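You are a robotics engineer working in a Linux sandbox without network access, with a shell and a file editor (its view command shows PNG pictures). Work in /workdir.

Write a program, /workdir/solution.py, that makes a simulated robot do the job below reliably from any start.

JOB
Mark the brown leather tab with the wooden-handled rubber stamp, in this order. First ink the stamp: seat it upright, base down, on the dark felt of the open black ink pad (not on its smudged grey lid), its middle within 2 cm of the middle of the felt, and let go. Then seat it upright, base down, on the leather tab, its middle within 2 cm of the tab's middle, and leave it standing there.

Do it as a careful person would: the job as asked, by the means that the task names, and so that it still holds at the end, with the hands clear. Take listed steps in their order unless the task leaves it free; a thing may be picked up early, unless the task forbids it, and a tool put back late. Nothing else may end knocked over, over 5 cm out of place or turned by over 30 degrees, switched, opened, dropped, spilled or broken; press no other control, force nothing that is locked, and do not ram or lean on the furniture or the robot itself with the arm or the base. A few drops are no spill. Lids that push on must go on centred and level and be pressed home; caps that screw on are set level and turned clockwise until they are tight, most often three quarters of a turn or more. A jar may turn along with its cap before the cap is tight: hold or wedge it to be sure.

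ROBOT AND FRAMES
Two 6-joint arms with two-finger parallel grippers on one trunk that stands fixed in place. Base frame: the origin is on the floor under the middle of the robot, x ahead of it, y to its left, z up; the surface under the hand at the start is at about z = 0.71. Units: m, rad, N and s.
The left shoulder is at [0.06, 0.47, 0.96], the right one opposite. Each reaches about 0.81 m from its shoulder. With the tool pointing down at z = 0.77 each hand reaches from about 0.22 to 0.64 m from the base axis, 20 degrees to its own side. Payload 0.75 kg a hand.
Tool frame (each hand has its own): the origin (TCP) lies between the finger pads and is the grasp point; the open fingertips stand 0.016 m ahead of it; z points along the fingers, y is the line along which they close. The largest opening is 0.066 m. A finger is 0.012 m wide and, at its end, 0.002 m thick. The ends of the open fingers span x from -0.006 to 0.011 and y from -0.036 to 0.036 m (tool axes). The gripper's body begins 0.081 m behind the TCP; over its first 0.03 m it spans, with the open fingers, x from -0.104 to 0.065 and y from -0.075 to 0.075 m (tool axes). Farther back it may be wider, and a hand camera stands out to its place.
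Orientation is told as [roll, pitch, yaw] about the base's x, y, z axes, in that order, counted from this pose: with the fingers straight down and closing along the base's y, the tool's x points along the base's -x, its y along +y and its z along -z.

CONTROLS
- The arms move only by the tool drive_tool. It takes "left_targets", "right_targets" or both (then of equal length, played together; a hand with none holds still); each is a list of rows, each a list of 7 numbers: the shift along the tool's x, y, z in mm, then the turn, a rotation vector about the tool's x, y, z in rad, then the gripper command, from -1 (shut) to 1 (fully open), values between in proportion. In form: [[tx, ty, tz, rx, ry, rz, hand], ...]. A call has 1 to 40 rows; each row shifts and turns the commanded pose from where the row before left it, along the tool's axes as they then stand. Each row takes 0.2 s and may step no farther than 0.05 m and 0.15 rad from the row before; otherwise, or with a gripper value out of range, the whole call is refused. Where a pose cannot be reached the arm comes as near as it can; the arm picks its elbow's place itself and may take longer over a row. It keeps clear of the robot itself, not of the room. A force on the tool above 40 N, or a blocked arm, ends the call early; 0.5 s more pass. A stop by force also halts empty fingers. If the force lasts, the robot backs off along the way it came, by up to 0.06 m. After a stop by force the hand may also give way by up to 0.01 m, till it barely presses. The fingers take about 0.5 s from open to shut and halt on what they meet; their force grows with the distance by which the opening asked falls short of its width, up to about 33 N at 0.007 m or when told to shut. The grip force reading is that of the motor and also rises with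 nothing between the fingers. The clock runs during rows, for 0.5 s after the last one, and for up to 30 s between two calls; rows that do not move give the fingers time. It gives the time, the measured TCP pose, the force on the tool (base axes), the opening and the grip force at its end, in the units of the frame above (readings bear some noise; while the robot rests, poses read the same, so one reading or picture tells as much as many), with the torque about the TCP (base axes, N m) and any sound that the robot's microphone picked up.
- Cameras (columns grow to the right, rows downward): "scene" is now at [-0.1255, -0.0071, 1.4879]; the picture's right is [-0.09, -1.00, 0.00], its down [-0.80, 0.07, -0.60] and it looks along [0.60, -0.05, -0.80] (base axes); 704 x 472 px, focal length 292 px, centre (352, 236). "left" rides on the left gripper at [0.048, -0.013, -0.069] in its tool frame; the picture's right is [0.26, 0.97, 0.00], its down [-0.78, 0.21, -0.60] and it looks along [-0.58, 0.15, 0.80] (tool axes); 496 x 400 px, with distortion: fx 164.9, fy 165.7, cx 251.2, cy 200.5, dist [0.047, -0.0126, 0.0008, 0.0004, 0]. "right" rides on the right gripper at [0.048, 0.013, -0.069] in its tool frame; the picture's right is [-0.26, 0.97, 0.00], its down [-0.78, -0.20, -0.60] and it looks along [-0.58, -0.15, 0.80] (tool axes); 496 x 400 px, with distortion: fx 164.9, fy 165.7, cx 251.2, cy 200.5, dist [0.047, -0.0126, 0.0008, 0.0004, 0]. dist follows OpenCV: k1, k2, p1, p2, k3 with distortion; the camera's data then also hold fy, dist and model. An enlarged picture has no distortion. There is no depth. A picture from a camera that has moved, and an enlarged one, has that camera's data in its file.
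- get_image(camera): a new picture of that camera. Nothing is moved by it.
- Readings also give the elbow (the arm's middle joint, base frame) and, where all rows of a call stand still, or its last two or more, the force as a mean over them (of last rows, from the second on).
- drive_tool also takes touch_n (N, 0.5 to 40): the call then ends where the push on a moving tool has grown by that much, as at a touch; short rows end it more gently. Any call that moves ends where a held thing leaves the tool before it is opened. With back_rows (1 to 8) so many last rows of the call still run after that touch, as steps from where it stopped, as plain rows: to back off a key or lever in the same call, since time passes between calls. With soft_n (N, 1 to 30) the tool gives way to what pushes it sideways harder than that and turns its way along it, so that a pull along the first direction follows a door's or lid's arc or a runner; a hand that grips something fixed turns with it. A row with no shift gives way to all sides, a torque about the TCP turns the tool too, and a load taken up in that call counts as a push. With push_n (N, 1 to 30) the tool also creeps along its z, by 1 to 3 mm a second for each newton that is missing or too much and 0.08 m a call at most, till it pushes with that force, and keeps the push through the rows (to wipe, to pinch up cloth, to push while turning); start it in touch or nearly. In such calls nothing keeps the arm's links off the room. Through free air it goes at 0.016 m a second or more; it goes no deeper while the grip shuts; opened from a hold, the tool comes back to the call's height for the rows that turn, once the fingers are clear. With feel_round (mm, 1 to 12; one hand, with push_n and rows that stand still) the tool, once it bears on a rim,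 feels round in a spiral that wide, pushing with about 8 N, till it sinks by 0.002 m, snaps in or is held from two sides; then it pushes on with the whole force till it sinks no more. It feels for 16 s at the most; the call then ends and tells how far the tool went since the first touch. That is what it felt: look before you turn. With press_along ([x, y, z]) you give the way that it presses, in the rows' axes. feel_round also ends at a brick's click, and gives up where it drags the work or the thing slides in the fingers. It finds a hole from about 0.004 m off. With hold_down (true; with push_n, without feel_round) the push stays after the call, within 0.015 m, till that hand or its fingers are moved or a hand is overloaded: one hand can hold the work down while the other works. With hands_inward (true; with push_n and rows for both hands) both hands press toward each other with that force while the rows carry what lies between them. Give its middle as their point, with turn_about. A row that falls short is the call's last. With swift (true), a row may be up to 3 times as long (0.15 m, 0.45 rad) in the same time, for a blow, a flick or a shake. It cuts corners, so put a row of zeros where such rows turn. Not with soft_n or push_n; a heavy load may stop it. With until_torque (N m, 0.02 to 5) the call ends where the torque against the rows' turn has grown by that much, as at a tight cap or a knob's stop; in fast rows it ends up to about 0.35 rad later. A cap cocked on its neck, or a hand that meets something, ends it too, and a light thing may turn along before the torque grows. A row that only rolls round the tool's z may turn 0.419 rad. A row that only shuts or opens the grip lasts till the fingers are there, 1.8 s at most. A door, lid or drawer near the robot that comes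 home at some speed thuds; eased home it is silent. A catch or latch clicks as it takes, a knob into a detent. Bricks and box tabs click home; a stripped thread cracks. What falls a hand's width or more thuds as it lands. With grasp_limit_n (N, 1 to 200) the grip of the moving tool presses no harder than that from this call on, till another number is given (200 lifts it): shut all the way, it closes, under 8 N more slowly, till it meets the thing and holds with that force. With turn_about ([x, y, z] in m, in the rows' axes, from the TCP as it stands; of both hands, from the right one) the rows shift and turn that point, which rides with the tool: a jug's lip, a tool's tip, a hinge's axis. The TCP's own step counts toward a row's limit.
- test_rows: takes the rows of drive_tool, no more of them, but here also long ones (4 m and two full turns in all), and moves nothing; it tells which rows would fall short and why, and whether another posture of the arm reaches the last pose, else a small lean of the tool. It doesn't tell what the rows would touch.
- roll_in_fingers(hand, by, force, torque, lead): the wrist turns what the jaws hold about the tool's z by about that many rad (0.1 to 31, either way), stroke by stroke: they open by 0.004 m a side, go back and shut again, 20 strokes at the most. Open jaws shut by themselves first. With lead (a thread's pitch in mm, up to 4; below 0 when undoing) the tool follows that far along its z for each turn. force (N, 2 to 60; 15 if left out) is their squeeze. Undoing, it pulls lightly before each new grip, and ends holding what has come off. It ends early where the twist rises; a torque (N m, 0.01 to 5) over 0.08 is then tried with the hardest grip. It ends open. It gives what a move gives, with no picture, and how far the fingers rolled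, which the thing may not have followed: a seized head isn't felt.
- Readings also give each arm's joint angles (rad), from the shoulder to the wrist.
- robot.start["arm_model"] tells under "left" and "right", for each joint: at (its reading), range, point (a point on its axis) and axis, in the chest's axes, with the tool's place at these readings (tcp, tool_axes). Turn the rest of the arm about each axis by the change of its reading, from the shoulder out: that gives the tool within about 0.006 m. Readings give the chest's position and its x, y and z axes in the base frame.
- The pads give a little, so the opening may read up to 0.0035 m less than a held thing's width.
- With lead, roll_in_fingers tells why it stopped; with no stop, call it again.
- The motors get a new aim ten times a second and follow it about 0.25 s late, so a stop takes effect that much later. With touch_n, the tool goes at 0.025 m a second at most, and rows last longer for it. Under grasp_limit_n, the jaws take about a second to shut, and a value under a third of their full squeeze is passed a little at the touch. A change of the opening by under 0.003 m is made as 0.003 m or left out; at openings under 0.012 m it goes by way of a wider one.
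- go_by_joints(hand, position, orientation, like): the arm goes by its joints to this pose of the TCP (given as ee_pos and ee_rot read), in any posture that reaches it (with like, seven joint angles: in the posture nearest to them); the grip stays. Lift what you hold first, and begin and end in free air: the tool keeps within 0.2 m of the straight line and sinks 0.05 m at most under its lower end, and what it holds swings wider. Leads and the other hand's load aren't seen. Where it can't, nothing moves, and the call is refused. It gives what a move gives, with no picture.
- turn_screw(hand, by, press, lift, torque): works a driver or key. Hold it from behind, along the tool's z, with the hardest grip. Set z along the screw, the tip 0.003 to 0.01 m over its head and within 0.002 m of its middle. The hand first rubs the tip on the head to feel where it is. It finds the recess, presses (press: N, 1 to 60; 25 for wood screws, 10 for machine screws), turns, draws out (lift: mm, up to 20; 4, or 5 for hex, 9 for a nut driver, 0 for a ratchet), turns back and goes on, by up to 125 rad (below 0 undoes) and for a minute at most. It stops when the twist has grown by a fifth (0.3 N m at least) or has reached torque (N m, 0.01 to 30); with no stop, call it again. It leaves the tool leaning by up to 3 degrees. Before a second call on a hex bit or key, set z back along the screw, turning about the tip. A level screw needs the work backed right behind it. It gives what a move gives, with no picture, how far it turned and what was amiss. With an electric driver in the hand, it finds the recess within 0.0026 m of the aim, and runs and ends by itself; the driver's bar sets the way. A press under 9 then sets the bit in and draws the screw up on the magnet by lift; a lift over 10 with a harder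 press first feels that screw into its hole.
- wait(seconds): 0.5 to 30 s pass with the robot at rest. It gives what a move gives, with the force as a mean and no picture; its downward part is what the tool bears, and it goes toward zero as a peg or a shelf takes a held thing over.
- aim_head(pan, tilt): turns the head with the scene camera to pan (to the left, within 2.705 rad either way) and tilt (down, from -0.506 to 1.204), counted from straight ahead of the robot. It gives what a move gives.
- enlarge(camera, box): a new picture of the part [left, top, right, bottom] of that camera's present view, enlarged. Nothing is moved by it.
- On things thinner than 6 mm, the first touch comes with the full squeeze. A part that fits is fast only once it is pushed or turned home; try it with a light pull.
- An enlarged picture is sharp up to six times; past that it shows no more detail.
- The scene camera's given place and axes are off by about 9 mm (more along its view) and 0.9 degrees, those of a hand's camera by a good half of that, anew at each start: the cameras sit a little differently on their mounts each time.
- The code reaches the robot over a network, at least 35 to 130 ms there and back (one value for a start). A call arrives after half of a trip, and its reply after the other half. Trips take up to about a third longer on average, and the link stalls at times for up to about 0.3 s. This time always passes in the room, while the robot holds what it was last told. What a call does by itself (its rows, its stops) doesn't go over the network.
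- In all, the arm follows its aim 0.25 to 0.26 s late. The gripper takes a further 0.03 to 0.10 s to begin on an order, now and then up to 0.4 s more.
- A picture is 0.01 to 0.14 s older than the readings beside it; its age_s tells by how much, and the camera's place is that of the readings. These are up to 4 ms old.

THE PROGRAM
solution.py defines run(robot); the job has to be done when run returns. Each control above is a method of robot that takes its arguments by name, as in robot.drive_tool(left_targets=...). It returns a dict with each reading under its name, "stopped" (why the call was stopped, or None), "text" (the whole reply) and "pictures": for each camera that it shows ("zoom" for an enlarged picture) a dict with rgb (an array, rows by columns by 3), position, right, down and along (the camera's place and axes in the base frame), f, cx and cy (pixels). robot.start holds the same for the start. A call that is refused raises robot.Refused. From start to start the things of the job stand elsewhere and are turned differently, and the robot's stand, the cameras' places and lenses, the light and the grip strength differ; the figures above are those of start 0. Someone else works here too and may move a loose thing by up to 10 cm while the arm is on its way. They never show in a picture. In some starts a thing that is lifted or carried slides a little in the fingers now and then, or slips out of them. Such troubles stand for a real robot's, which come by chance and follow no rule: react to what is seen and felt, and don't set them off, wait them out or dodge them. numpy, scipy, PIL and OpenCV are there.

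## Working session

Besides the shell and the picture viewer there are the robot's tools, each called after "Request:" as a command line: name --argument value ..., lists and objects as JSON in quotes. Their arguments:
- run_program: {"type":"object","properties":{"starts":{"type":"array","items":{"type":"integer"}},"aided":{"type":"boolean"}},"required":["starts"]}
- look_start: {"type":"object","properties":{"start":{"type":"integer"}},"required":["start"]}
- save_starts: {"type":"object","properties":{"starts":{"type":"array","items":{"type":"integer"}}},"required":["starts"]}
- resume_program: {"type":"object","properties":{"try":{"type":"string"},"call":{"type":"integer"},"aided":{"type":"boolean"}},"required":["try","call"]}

Start 0 reads:
t: 0.0
left_ee_pos: [0.3528, 0.0305, 1.0116]
left_ee_rot: [0.01, 0.007, -0.002]
left_wrist_force: [-0.1, -0.4, 0.2]
left_moment: [0.02, 0.0, 0.03]
left_opening: 0.066
left_gripper_force: 0.1
left_joint angles: [0.983, 0.688, 0.0, 0.693, 0.0, 1.775, 0.981]
left_elbow: [0.1909, 0.2729, 1.1539]
right_ee_pos: [0.3443, -0.4013, 0.9284]
right_ee_rot: [-0.004, 0.008, 0.002]
right_wrist_force: [-0.5, 0.8, -0.1]
right_moment: [-0.03, 0.0, 0.02]
right_opening: 0.066
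right_gripper_force: 0.2
right_joint angles: [0.239, -0.106, 0.0, 2.149, -0.002, 1.108, 0.236]
right_elbow: [0.0869, -0.4628, 1.2649]
chest position: [0.0001, -0.0001, 0.9598]
chest axes: [[1.0, 0.0, 0.0], [0.0, 1.0, 0.0], [0.0, 0.0, 1.0]]
head pan, tilt: [-0.087, 0.925]
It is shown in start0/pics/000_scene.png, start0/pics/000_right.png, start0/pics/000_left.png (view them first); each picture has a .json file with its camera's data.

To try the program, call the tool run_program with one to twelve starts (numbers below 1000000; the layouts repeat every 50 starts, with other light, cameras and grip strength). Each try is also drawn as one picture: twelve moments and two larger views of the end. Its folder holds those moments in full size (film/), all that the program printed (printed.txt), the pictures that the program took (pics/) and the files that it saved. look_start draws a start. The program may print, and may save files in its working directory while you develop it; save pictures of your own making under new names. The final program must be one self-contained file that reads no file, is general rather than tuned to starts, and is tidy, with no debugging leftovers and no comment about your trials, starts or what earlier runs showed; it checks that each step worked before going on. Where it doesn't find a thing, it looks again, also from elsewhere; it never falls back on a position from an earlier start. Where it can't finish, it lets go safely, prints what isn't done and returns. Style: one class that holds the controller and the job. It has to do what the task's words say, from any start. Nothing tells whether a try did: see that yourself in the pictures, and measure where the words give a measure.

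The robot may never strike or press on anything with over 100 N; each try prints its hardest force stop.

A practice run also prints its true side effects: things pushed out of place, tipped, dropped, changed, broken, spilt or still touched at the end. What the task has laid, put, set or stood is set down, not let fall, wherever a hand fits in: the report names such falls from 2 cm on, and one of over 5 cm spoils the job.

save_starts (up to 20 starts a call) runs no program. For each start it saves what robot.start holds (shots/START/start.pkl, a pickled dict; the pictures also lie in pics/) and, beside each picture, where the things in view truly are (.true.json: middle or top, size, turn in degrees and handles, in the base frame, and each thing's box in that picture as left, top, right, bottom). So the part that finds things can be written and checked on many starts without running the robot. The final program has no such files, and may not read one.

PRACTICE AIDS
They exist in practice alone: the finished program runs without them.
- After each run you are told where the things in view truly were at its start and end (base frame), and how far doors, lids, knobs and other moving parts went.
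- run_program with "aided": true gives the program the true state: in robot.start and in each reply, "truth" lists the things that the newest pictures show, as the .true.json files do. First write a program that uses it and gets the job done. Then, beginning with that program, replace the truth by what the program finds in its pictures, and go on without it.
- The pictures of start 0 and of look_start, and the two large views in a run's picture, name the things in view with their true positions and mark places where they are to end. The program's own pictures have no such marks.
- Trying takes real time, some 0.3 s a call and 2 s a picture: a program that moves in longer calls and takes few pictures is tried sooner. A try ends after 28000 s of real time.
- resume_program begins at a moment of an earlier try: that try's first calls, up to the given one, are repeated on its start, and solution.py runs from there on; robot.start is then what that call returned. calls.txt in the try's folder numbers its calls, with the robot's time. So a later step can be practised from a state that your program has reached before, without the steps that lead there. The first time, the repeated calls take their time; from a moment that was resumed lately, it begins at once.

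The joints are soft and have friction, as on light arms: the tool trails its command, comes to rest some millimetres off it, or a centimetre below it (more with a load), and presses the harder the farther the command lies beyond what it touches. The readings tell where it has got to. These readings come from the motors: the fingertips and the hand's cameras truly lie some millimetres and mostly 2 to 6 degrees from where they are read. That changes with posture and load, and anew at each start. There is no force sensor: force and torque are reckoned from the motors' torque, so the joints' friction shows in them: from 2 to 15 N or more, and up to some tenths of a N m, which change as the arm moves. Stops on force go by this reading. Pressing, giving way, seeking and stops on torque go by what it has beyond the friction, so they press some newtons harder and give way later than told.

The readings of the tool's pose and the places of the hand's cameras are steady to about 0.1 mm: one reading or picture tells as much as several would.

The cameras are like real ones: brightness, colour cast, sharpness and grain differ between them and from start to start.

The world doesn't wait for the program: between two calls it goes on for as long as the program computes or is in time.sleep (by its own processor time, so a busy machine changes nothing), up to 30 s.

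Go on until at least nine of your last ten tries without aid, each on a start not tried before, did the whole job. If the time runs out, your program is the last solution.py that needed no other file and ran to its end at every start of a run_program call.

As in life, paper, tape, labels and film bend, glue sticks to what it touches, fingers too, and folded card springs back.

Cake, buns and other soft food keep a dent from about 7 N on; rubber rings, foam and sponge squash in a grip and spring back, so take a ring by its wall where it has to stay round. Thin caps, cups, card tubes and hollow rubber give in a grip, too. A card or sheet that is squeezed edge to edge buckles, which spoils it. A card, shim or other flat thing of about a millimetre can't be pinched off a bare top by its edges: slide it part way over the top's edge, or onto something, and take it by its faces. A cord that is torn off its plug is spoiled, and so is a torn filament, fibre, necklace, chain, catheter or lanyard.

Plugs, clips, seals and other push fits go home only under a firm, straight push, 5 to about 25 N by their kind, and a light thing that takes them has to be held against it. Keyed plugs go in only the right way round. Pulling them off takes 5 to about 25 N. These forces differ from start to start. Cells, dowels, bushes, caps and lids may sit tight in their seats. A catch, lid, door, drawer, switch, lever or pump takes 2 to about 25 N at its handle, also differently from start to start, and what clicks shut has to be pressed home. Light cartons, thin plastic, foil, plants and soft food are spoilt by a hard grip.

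```bash
cd /workdir; ls -laR . | head -50; cat start0/pics/*.json; nproc; python3 -V
```

```text
.:
total 16
drwxr-xr-x  4 agent agent 4096 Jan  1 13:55 .
drwxr-xr-x 22 root  root  4096 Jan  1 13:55 ..
drwxr-xr-x  2 agent agent 4096 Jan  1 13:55 pics
drwxr-xr-x  3 agent agent 4096 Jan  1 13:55 start0

./pics:
total 8
drwxr-xr-x 2 agent agent 4096 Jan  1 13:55 .
drwxr-xr-x 4 agent agent 4096 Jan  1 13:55 ..

./start0:
total 12
drwxr-xr-x 3 agent agent 4096 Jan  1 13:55 .
drwxr-xr-x 4 agent agent 4096 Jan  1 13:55 ..
drwxr-xr-x 2 agent agent 4096 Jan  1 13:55 pics

./start0/pics:
total 1020
drwxr-xr-x 2 agent agent   4096 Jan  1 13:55 .
drwxr-xr-x 3 agent agent   4096 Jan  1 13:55 ..
-rw-r--r-- 1 agent agent    274 Jan  1  1970 000_left.json
-rw-r--r-- 1 agent agent 306093 Jan  1  1970 000_left.png
-rw-r--r-- 1 agent agent    277 Jan  1  1970 000_right.json
-rw-r--r-- 1 agent agent 284366 Jan  1  1970 000_right.png
-rw-r--r-- 1 agent agent    201 Jan  1  1970 000_scene.json
-rw-r--r-- 1 agent agent 429382 Jan  1  1970 000_scene.png
{"position": [0.3058, 0.0175, 1.0807], "right": [-0.254, 0.9672, 0.0128], "down": [0.7797, 0.1968, 0.5944], "along": [0.5724, 0.1609, -0.8041], "f": 164.9, "cx": 251.2, "cy": 200.5, "fy": 165.7, "dist": [0.047, -0.0126, 0.0008, 0.0004, 0], "model": "radial", "age_s": 0.017}{"position": [0.2984, -0.3889, 0.9987], "right": [0.2547, 0.967, -0.0046], "down": [0.7803, -0.2027, 0.5917], "along": [0.5713, -0.1542, -0.8061], "f": 164.9, "cx": 251.2, "cy": 200.5, "fy": 165.7, "dist": [0.047, -0.0126, 0.0008, 0.0004, 0], "model": "radial", "age_s": 0.024}{"position": [-0.1255, -0.0071, 1.4879], "right": [-0.0868, -0.9962, 0.0], "down": [-0.7956, 0.0693, -0.6019], "along": [0.5996, -0.0522, -0.7986], "f": 292.4, "cx": 352.0, "cy": 236.0, "age_s": 0.025}2
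Python 3.13.15
```

View /workdir/start0/pics/000_scene.png

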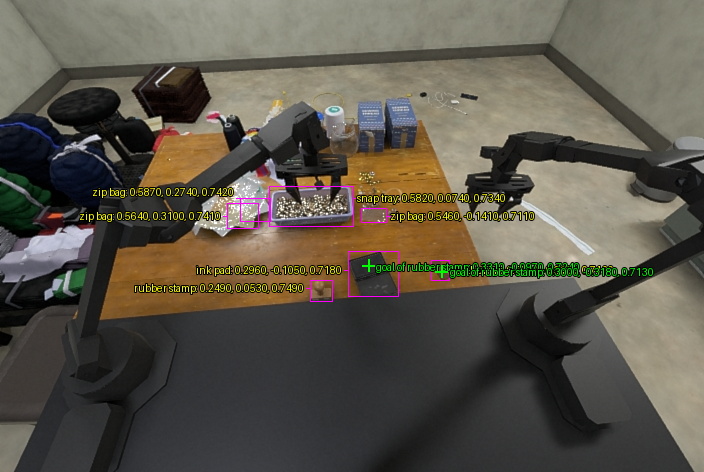

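View /workdir/start0/pics/000_right.png

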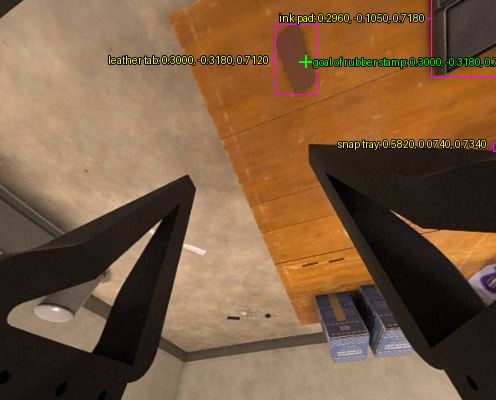

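View /workdir/start0/pics/000_left.png

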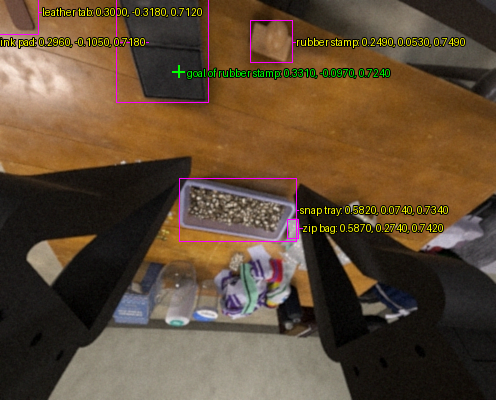

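Request:
save_starts --starts '[0,1,2,3,4,5,6,7,8,9,10,11,12,13,14,15,16,17,18,19]'

```text
shots/0: start.pkl, pics/000_scene.true.json, pics/000_right.true.json, pics/000_left.true.json
shots/1: start.pkl, pics/000_scene.true.json, pics/000_right.true.json, pics/000_left.true.json
shots/2: start.pkl, pics/000_scene.true.json, pics/000_right.true.json, pics/000_left.true.json
shots/3: start.pkl, pics/000_scene.true.json, pics/000_right.true.json, pics/000_left.true.json
shots/4: start.pkl, pics/000_scene.true.json, pics/000_right.true.json, pics/000_left.true.json
shots/5: start.pkl, pics/000_scene.true.json, pics/000_right.true.json, pics/000_left.true.json
shots/6: start.pkl, pics/000_scene.true.json, pics/000_right.true.json, pics/000_left.true.json
shots/7: start.pkl, pics/000_scene.true.json, pics/000_right.true.json, pics/000_left.true.json
shots/8: start.pkl, pics/000_scene.true.json, pics/000_right.true.json, pics/000_left.true.json
shots/9: start.pkl, pics/000_scene.true.json, pics/000_right.true.json, pics/000_left.true.json
shots/10: start.pkl, pics/000_scene.true.json, pics/000_right.true.json, pics/000_left.true.json
shots/11: start.pkl, pics/000_scene.true.json, pics/000_right.true.json, pics/000_left.true.json
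shots/12: start.pkl, pics/000_scene.true.json, pics/000_right.true.json, pics/000_left.true.json
shots/13: start.pkl, pics/000_scene.true.json, pics/000_right.true.json, pics/000_left.true.json
shots/14: start.pkl, pics/000_scene.true.json, pics/000_right.true.json, pics/000_left.true.json
shots/15: start.pkl, pics/000_scene.true.json, pics/000_right.true.json, pics/000_left.true.json
shots/16: start.pkl, pics/000_scene.true.json, pics/000_right.true.json, pics/000_left.true.json
shots/17: start.pkl, pics/000_scene.true.json, pics/000_right.true.json, pics/000_left.true.json
shots/18: start.pkl, pics/000_scene.true.json, pics/000_right.true.json, pics/000_left.true.json
shots/19: start.pkl, pics/000_scene.true.json, pics/000_right.true.json, pics/000_left.true.json
```

```bash
cd /workdir; ls -R shots/0; cat shots/0/pics/*.true.json; python3 -c "
import pickle
d=pickle.load(open('shots/0/start.pkl','rb'))
for k,v in d.items():
    if k=='pictures':
        for c,p in v.items(): print(c,{a:(b.shape if a=='rgb' else b) for a,b in p.items()})
    else: print(k,repr(v))
"
```

```text
shots/0:
pics
start.pkl

shots/0/pics:
000_left.json
000_left.png
000_left.true.json
000_right.json
000_right.png
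000_right.true.json
000_scene.json
000_scene.png
000_scene.true.json
{"time_s": 0.0, "things": [{"name": "rubber stamp", "centre": [0.249, 0.053, 0.749], "size": [0.062, 0.032, 0.078], "yaw": -90.0, "tilt": 0, "foot_top_z": [0.71, 0.788], "handles": [[0.249, 0.053, 0.771]], "box": [250, 20, 292, 62]}, {"name": "ink pad", "top": [0.331, -0.097, 0.724], "size": [0.096, 0.058], "yaw": 103.0}, {"name": "middle of the leather tab", "top": [0.3, -0.318, 0.713], "size": [0.02, 0.02], "yaw": -76.0}, {"name": "leather tab", "centre": [0.3, -0.318, 0.712], "size": [0.07, 0.03, 0.003], "yaw": -166.0, "tilt": 0, "foot_top_z": [0.71, 0.713], "box": [-3, -8, 38, 34]}, {"name": "ink pad", "centre": [0.296, -0.105, 0.718], "size": [0.11, 0.144, 0.016], "yaw": 103.0, "tilt": 0, "foot_top_z": [0.71, 0.726], "box": [116, -12, 208, 102]}, {"name": "snap tray", "centre": [0.582, 0.074, 0.734], "size": [0.285, 0.145, 0.048], "yaw": -90.0, "tilt": 0, "foot_top_z": [0.71, 0.758], "box": [179, 178, 296, 241]}, {"name": "zip bag", "centre": [0.546, -0.141, 0.711], "corners": [[0.584, -0.108, 0.711], [0.525, -0.095, 0.711], [0.508, -0.179, 0.711], [0.566, -0.191, 0.711]], "top_z": 0.713, "own_corners": [[0.508, -0.179, 0.711], [0.566, -0.191, 0.711], [0.584, -0.108, 0.711], [0.525, -0.095, 0.711]], "lies_open": 1.0}, {"name": "zip bag", "centre": [0.587, 0.274, 0.742], "corners": [[0.64, 0.249, 0.745], [0.593, 0.336, 0.738], [0.532, 0.304, 0.746], [0.578, 0.215, 0.739]], "top_z": 0.75, "own_corners": [[0.593, 0.336, 0.738], [0.532, 0.304, 0.746], [0.578, 0.215, 0.739], [0.64, 0.249, 0.745]], "lies_open": 1.0, "box": [287, 219, 298, 238]}, {"name": "zip bag", "centre": [0.564, 0.31, 0.741], "corners": [[0.617, 0.348, 0.739], [0.513, 0.357, 0.749], [0.507, 0.272, 0.732], [0.611, 0.263, 0.747]], "top_z":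 0.751, "own_corners": [[0.513, 0.357, 0.749], [0.507, 0.272, 0.732], [0.611, 0.263, 0.747], [0.617, 0.348, 0.739]], "lies_open": 1.0}]}{"time_s": 0.0, "things": [{"name": "rubber stamp", "centre": [0.249, 0.053, 0.749], "size": [0.062, 0.032, 0.078], "yaw": -90.0, "tilt": 0, "foot_top_z": [0.71, 0.788], "handles": [[0.249, 0.053, 0.771]]}, {"name": "ink pad", "top": [0.331, -0.097, 0.724], "size": [0.096, 0.058], "yaw": 103.0}, {"name": "middle of the leather tab", "top": [0.3, -0.318, 0.713], "size": [0.02, 0.02], "yaw": -76.0}, {"name": "leather tab", "centre": [0.3, -0.318, 0.712], "size": [0.07, 0.03, 0.003], "yaw": -166.0, "tilt": 0, "foot_top_z": [0.71, 0.713], "box": [275, 24, 316, 94]}, {"name": "ink pad", "centre": [0.296, -0.105, 0.718], "size": [0.11, 0.144, 0.016], "yaw": 103.0, "tilt": 0, "foot_top_z": [0.71, 0.726], "box": [431, -11, 515, 77]}, {"name": "snap tray", "centre": [0.582, 0.074, 0.734], "size": [0.285, 0.145, 0.048], "yaw": -90.0, "tilt": 0, "foot_top_z": [0.71, 0.758], "box": [493, 142, 517, 151]}, {"name": "zip bag", "centre": [0.546, -0.141, 0.711], "corners": [[0.584, -0.108, 0.711], [0.525, -0.095, 0.711], [0.508, -0.179, 0.711], [0.566, -0.191, 0.711]], "top_z": 0.713, "own_corners": [[0.508, -0.179, 0.711], [0.566, -0.191, 0.711], [0.584, -0.108, 0.711], [0.525, -0.095, 0.711]], "lies_open": 1.0}, {"name": "zip bag", "centre": [0.587, 0.274, 0.742], "corners": [[0.64, 0.249, 0.745], [0.593, 0.336, 0.738], [0.532, 0.304, 0.746], [0.578, 0.215, 0.739]], "top_z": 0.75, "own_corners": [[0.593, 0.336, 0.738], [0.532, 0.304, 0.746], [0.578, 0.215, 0.739], [0.64, 0.249, 0.745]], "lies_open": 1.0}, {"name": "zip bag", "centre": [0.564, 0.31, 0.741], "corners": [[0.617, 0.348, 0.739], [0.513, 0.357, 0.749], [0.507, 0.272, 0.732], [0.611, 0.263, 0.747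]], "top_z": 0.751, "own_corners": [[0.513, 0.357, 0.749], [0.507, 0.272, 0.732], [0.611, 0.263, 0.747], [0.617, 0.348, 0.739]], "lies_open": 1.0}]}{"time_s": 0.0, "things": [{"name": "rubber stamp", "centre": [0.249, 0.053, 0.749], "size": [0.062, 0.032, 0.078], "yaw": -90.0, "tilt": 0, "foot_top_z": [0.71, 0.788], "handles": [[0.249, 0.053, 0.771]], "box": [310, 280, 332, 301]}, {"name": "ink pad", "top": [0.331, -0.097, 0.724], "size": [0.096, 0.058], "yaw": 103.0}, {"name": "middle of the leather tab", "top": [0.3, -0.318, 0.713], "size": [0.02, 0.02], "yaw": -76.0}, {"name": "leather tab", "centre": [0.3, -0.318, 0.712], "size": [0.07, 0.03, 0.003], "yaw": -166.0, "tilt": 0, "foot_top_z": [0.71, 0.713], "box": [431, 260, 449, 280]}, {"name": "ink pad", "centre": [0.296, -0.105, 0.718], "size": [0.11, 0.144, 0.016], "yaw": 103.0, "tilt": 0, "foot_top_z": [0.71, 0.726], "box": [348, 251, 398, 296]}, {"name": "snap tray", "centre": [0.582, 0.074, 0.734], "size": [0.285, 0.145, 0.048], "yaw": -90.0, "tilt": 0, "foot_top_z": [0.71, 0.758], "box": [269, 186, 353, 226]}, {"name": "zip bag", "centre": [0.546, -0.141, 0.711], "corners": [[0.584, -0.108, 0.711], [0.525, -0.095, 0.711], [0.508, -0.179, 0.711], [0.566, -0.191, 0.711]], "top_z": 0.713, "own_corners": [[0.508, -0.179, 0.711], [0.566, -0.191, 0.711], [0.584, -0.108, 0.711], [0.525, -0.095, 0.711]], "lies_open": 1.0, "box": [361, 208, 386, 222]}, {"name": "zip bag", "centre": [0.587, 0.274, 0.742], "corners": [[0.64, 0.249, 0.745], [0.593, 0.336, 0.738], [0.532, 0.304, 0.746], [0.578, 0.215, 0.739]], "top_z": 0.75, "own_corners": [[0.593, 0.336, 0.738], [0.532, 0.304, 0.746], [0.578, 0.215, 0.739], [0.64, 0.249, 0.745]], "lies_open": 1.0, "box": [240, 198, 270, 221]}, {"name": "zip bag", "centre": [0.564, 0.31, 0.741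], "corners": [[0.617, 0.348, 0.739], [0.513, 0.357, 0.749], [0.507, 0.272, 0.732], [0.611, 0.263, 0.747]], "top_z": 0.751, "own_corners": [[0.513, 0.357, 0.749], [0.507, 0.272, 0.732], [0.611, 0.263, 0.747], [0.617, 0.348, 0.739]], "lies_open": 1.0, "box": [227, 203, 258, 228]}]}stopped None
text 't: 0.0\nleft_ee_pos: [0.3528, 0.0305, 1.0116]\nleft_ee_rot: [0.01, 0.007, -0.002]\nleft_wrist_force: [-0.1, -0.4, 0.2]\nleft_moment: [0.02, 0.0, 0.03]\nleft_opening: 0.066\nleft_gripper_force: 0.1\nleft_joint angles: [0.983, 0.688, 0.0, 0.693, 0.0, 1.775, 0.981]\nleft_elbow: [0.1909, 0.2729, 1.1539]\nright_ee_pos: [0.3443, -0.4013, 0.9284]\nright_ee_rot: [-0.004, 0.008, 0.002]\nright_wrist_force: [-0.5, 0.8, -0.1]\nright_moment: [-0.03, 0.0, 0.02]\nright_opening: 0.066\nright_gripper_force: 0.2\nright_joint angles: [0.239, -0.106, 0.0, 2.149, -0.002, 1.108, 0.236]\nright_elbow: [0.0869, -0.4628, 1.2649]\nchest position: [0.0001, -0.0001, 0.9598]\nchest axes: [[1.0, 0.0, 0.0], [0.0, 1.0, 0.0], [0.0, 0.0, 1.0]]\nhead pan, tilt: [-0.087, 0.925]'
t 0.0
left_ee_pos [0.3528, 0.0305, 1.0116]
left_ee_rot [0.01, 0.007, -0.002]
left_wrist_force [-0.1, -0.4, 0.2]
left_moment [0.02, 0.0, 0.03]
left_opening 0.066
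left_gripper_force 0.1
left_joint angles [0.983, 0.688, 0.0, 0.693, 0.0, 1.775, 0.981]
left_elbow [0.1909, 0.2729, 1.1539]
right_ee_pos [0.3443, -0.4013, 0.9284]
right_ee_rot [-0.004, 0.008, 0.002]
right_wrist_force [-0.5, 0.8, -0.1]
right_moment [-0.03, 0.0, 0.02]
right_opening 0.066
right_gripper_force 0.2
right_joint angles [0.239, -0.106, 0.0, 2.149, -0.002, 1.108, 0.236]
right_elbow [0.0869, -0.4628, 1.2649]
chest position [0.0001, -0.0001, 0.9598]
chest axes [[1.0, 0.0, 0.0], [0.0, 1.0, 0.0], [0.0, 0.0, 1.0]]
head pan, tilt [-0.087, 0.925]
scene {'position': array([-0.1255, -0.0071,  1.4879]), 'right': array([-0.0868, -0.9962,  0.    ]), 'down': array([-0.7956,  0.0693, -0.6019]), 'along': array([ 0.5996, -0.0522, -0.7986]), 'f': 292.4, 'cx': 352.0, 'cy': 236.0, 'age_s': 0.025, 'rgb': (472, 704, 3)}
right {'position': array([ 0.2984, -0.3889,  0.9987]), 'right': array([ 0.2547,  0.967 , -0.0046]), 'down': array([ 0.7803, -0.2027,  0.5917]), 'along': array([ 0.5713, -0.1542, -0.8061]), 'f': 164.9, 'cx': 251.2, 'cy': 200.5, 'fy': 165.7, 'dist': array([ 0.047 , -0.0126,  0.0008,  0.0004,  0.    ]), 'model': 'radial', 'age_s': 0.024, 'rgb': (400, 496, 3)}
left {'position': array([0.3058, 0.0175, 1.0807]), 'right': array([-0.254 ,  0.9672,  0.0128]), 'down': array([0.7797, 0.1968, 0.5944]), 'along': array([ 0.5724,  0.1609, -0.8041]), 'f': 164.9, 'cx': 251.2, 'cy': 200.5, 'fy': 165.7, 'dist': array([ 0.047 , -0.0126,  0.0008,  0.0004,  0.    ]), 'model': 'radial', 'age_s': 0.017, 'rgb': (400, 496, 3)}
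arm_model {'left': {'at': [0.98297, 0.68731, 0.0, 0.69237, 0.00052, 1.77552, 0.98088], 'range': [[-3.05433, 3.05433], [-1.81514, 1.22173], [0.0, 0.0], [0.03491, 3.10669], [-3.05433, 3.05433], [-1.8326, 2.19911], [-3.05433, 3.05433]], 'point': [[0.06, 0.47, -0.048], [0.06, 0.47, 0.0], [0.06, 0.47, 0.0], [0.1911, 0.2733, 0.1941], [0.3, 0.1099, 0.2321], [0.3544, 0.0282, 0.2511], [0.3536, 0.0294, 0.1464]], 'axis': [[0.0, 0.0, -1.0], [0.8321, 0.5546, 0.0], [0.0, 0.0, 0.0], [0.8321, 0.5546, 0.0], [-0.5445, 0.817, -0.19], [0.8322, 0.5545, -0.0006], [0.008, -0.0109, 0.9999]], 'slides': [False, False, False, False, False, False, False], 'tcp': [0.3529, 0.0304, 0.0514], 'tool_axes': [[-1.0, 0.0014, 0.0072], [0.0015, 0.9999, 0.0109], [-0.0072, 0.0109, -0.9999]]}, 'right': {'at': [0.23859, -0.10577, 0.0, 2.14833, -0.00157, 1.10881, 0.23632], 'range': [[-3.05433, 3.05433], [-1.81514, 1.22173], [0.0, 0.0], [0.03491, 3.10669], [-3.05433, 3.05433], [-1.8326, 2.19911], [-3.05433, 3.05433]], 'point': [[0.06, -0.47, -0.0481], [0.06, -0.47, 0.0], [0.06, -0.47, 0.0], [0.0868, -0.4635, 0.3046], [0.2599, -0.4214, 0.2137], [0.3464, -0.4004, 0.1683], [0.3454, -0.4007, 0.0635]], 'axis': [[0.0, 0.0, 1.0], [-0.2363, 0.9717, 0.0], [0.0, 0.0, 0.0], [-0.2363, 0.9717, 0.0], [0.8655, 0.2105, -0.4545], [-0.237, 0.9715, -0.0015], [-0.0092, -0.0037, -1.0]], 'slides': [False, False, False, False, False, False, False], 'tcp': [0.3446, -0.4011, -0.0315], 'tool_axes': [[-1.0, -0.0022, 0.0084], [-0.0022, 1.0, -0.0037], [-0.0084, -0.0037, -1.0]]}}
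```

Request:
save_starts --starts '[20,21,22,23,24,25,26,27,28,29]'

```text
shots/20: start.pkl, pics/000_scene.true.json, pics/000_right.true.json, pics/000_left.true.json
shots/21: start.pkl, pics/000_scene.true.json, pics/000_right.true.json, pics/000_left.true.json
shots/22: start.pkl, pics/000_scene.true.json, pics/000_right.true.json, pics/000_left.true.json
shots/23: start.pkl, pics/000_scene.true.json, pics/000_right.true.json, pics/000_left.true.json
shots/24: start.pkl, pics/000_scene.true.json, pics/000_right.true.json, pics/000_left.true.json
shots/25: start.pkl, pics/000_scene.true.json, pics/000_right.true.json, pics/000_left.true.json
shots/26: start.pkl, pics/000_scene.true.json, pics/000_right.true.json, pics/000_left.true.json
shots/27: start.pkl, pics/000_scene.true.json, pics/000_right.true.json, pics/000_left.true.json
shots/28: start.pkl, pics/000_scene.true.json, pics/000_right.true.json, pics/000_left.true.json
shots/29: start.pkl, pics/000_scene.true.json, pics/000_right.true.json, pics/000_left.true.json
```

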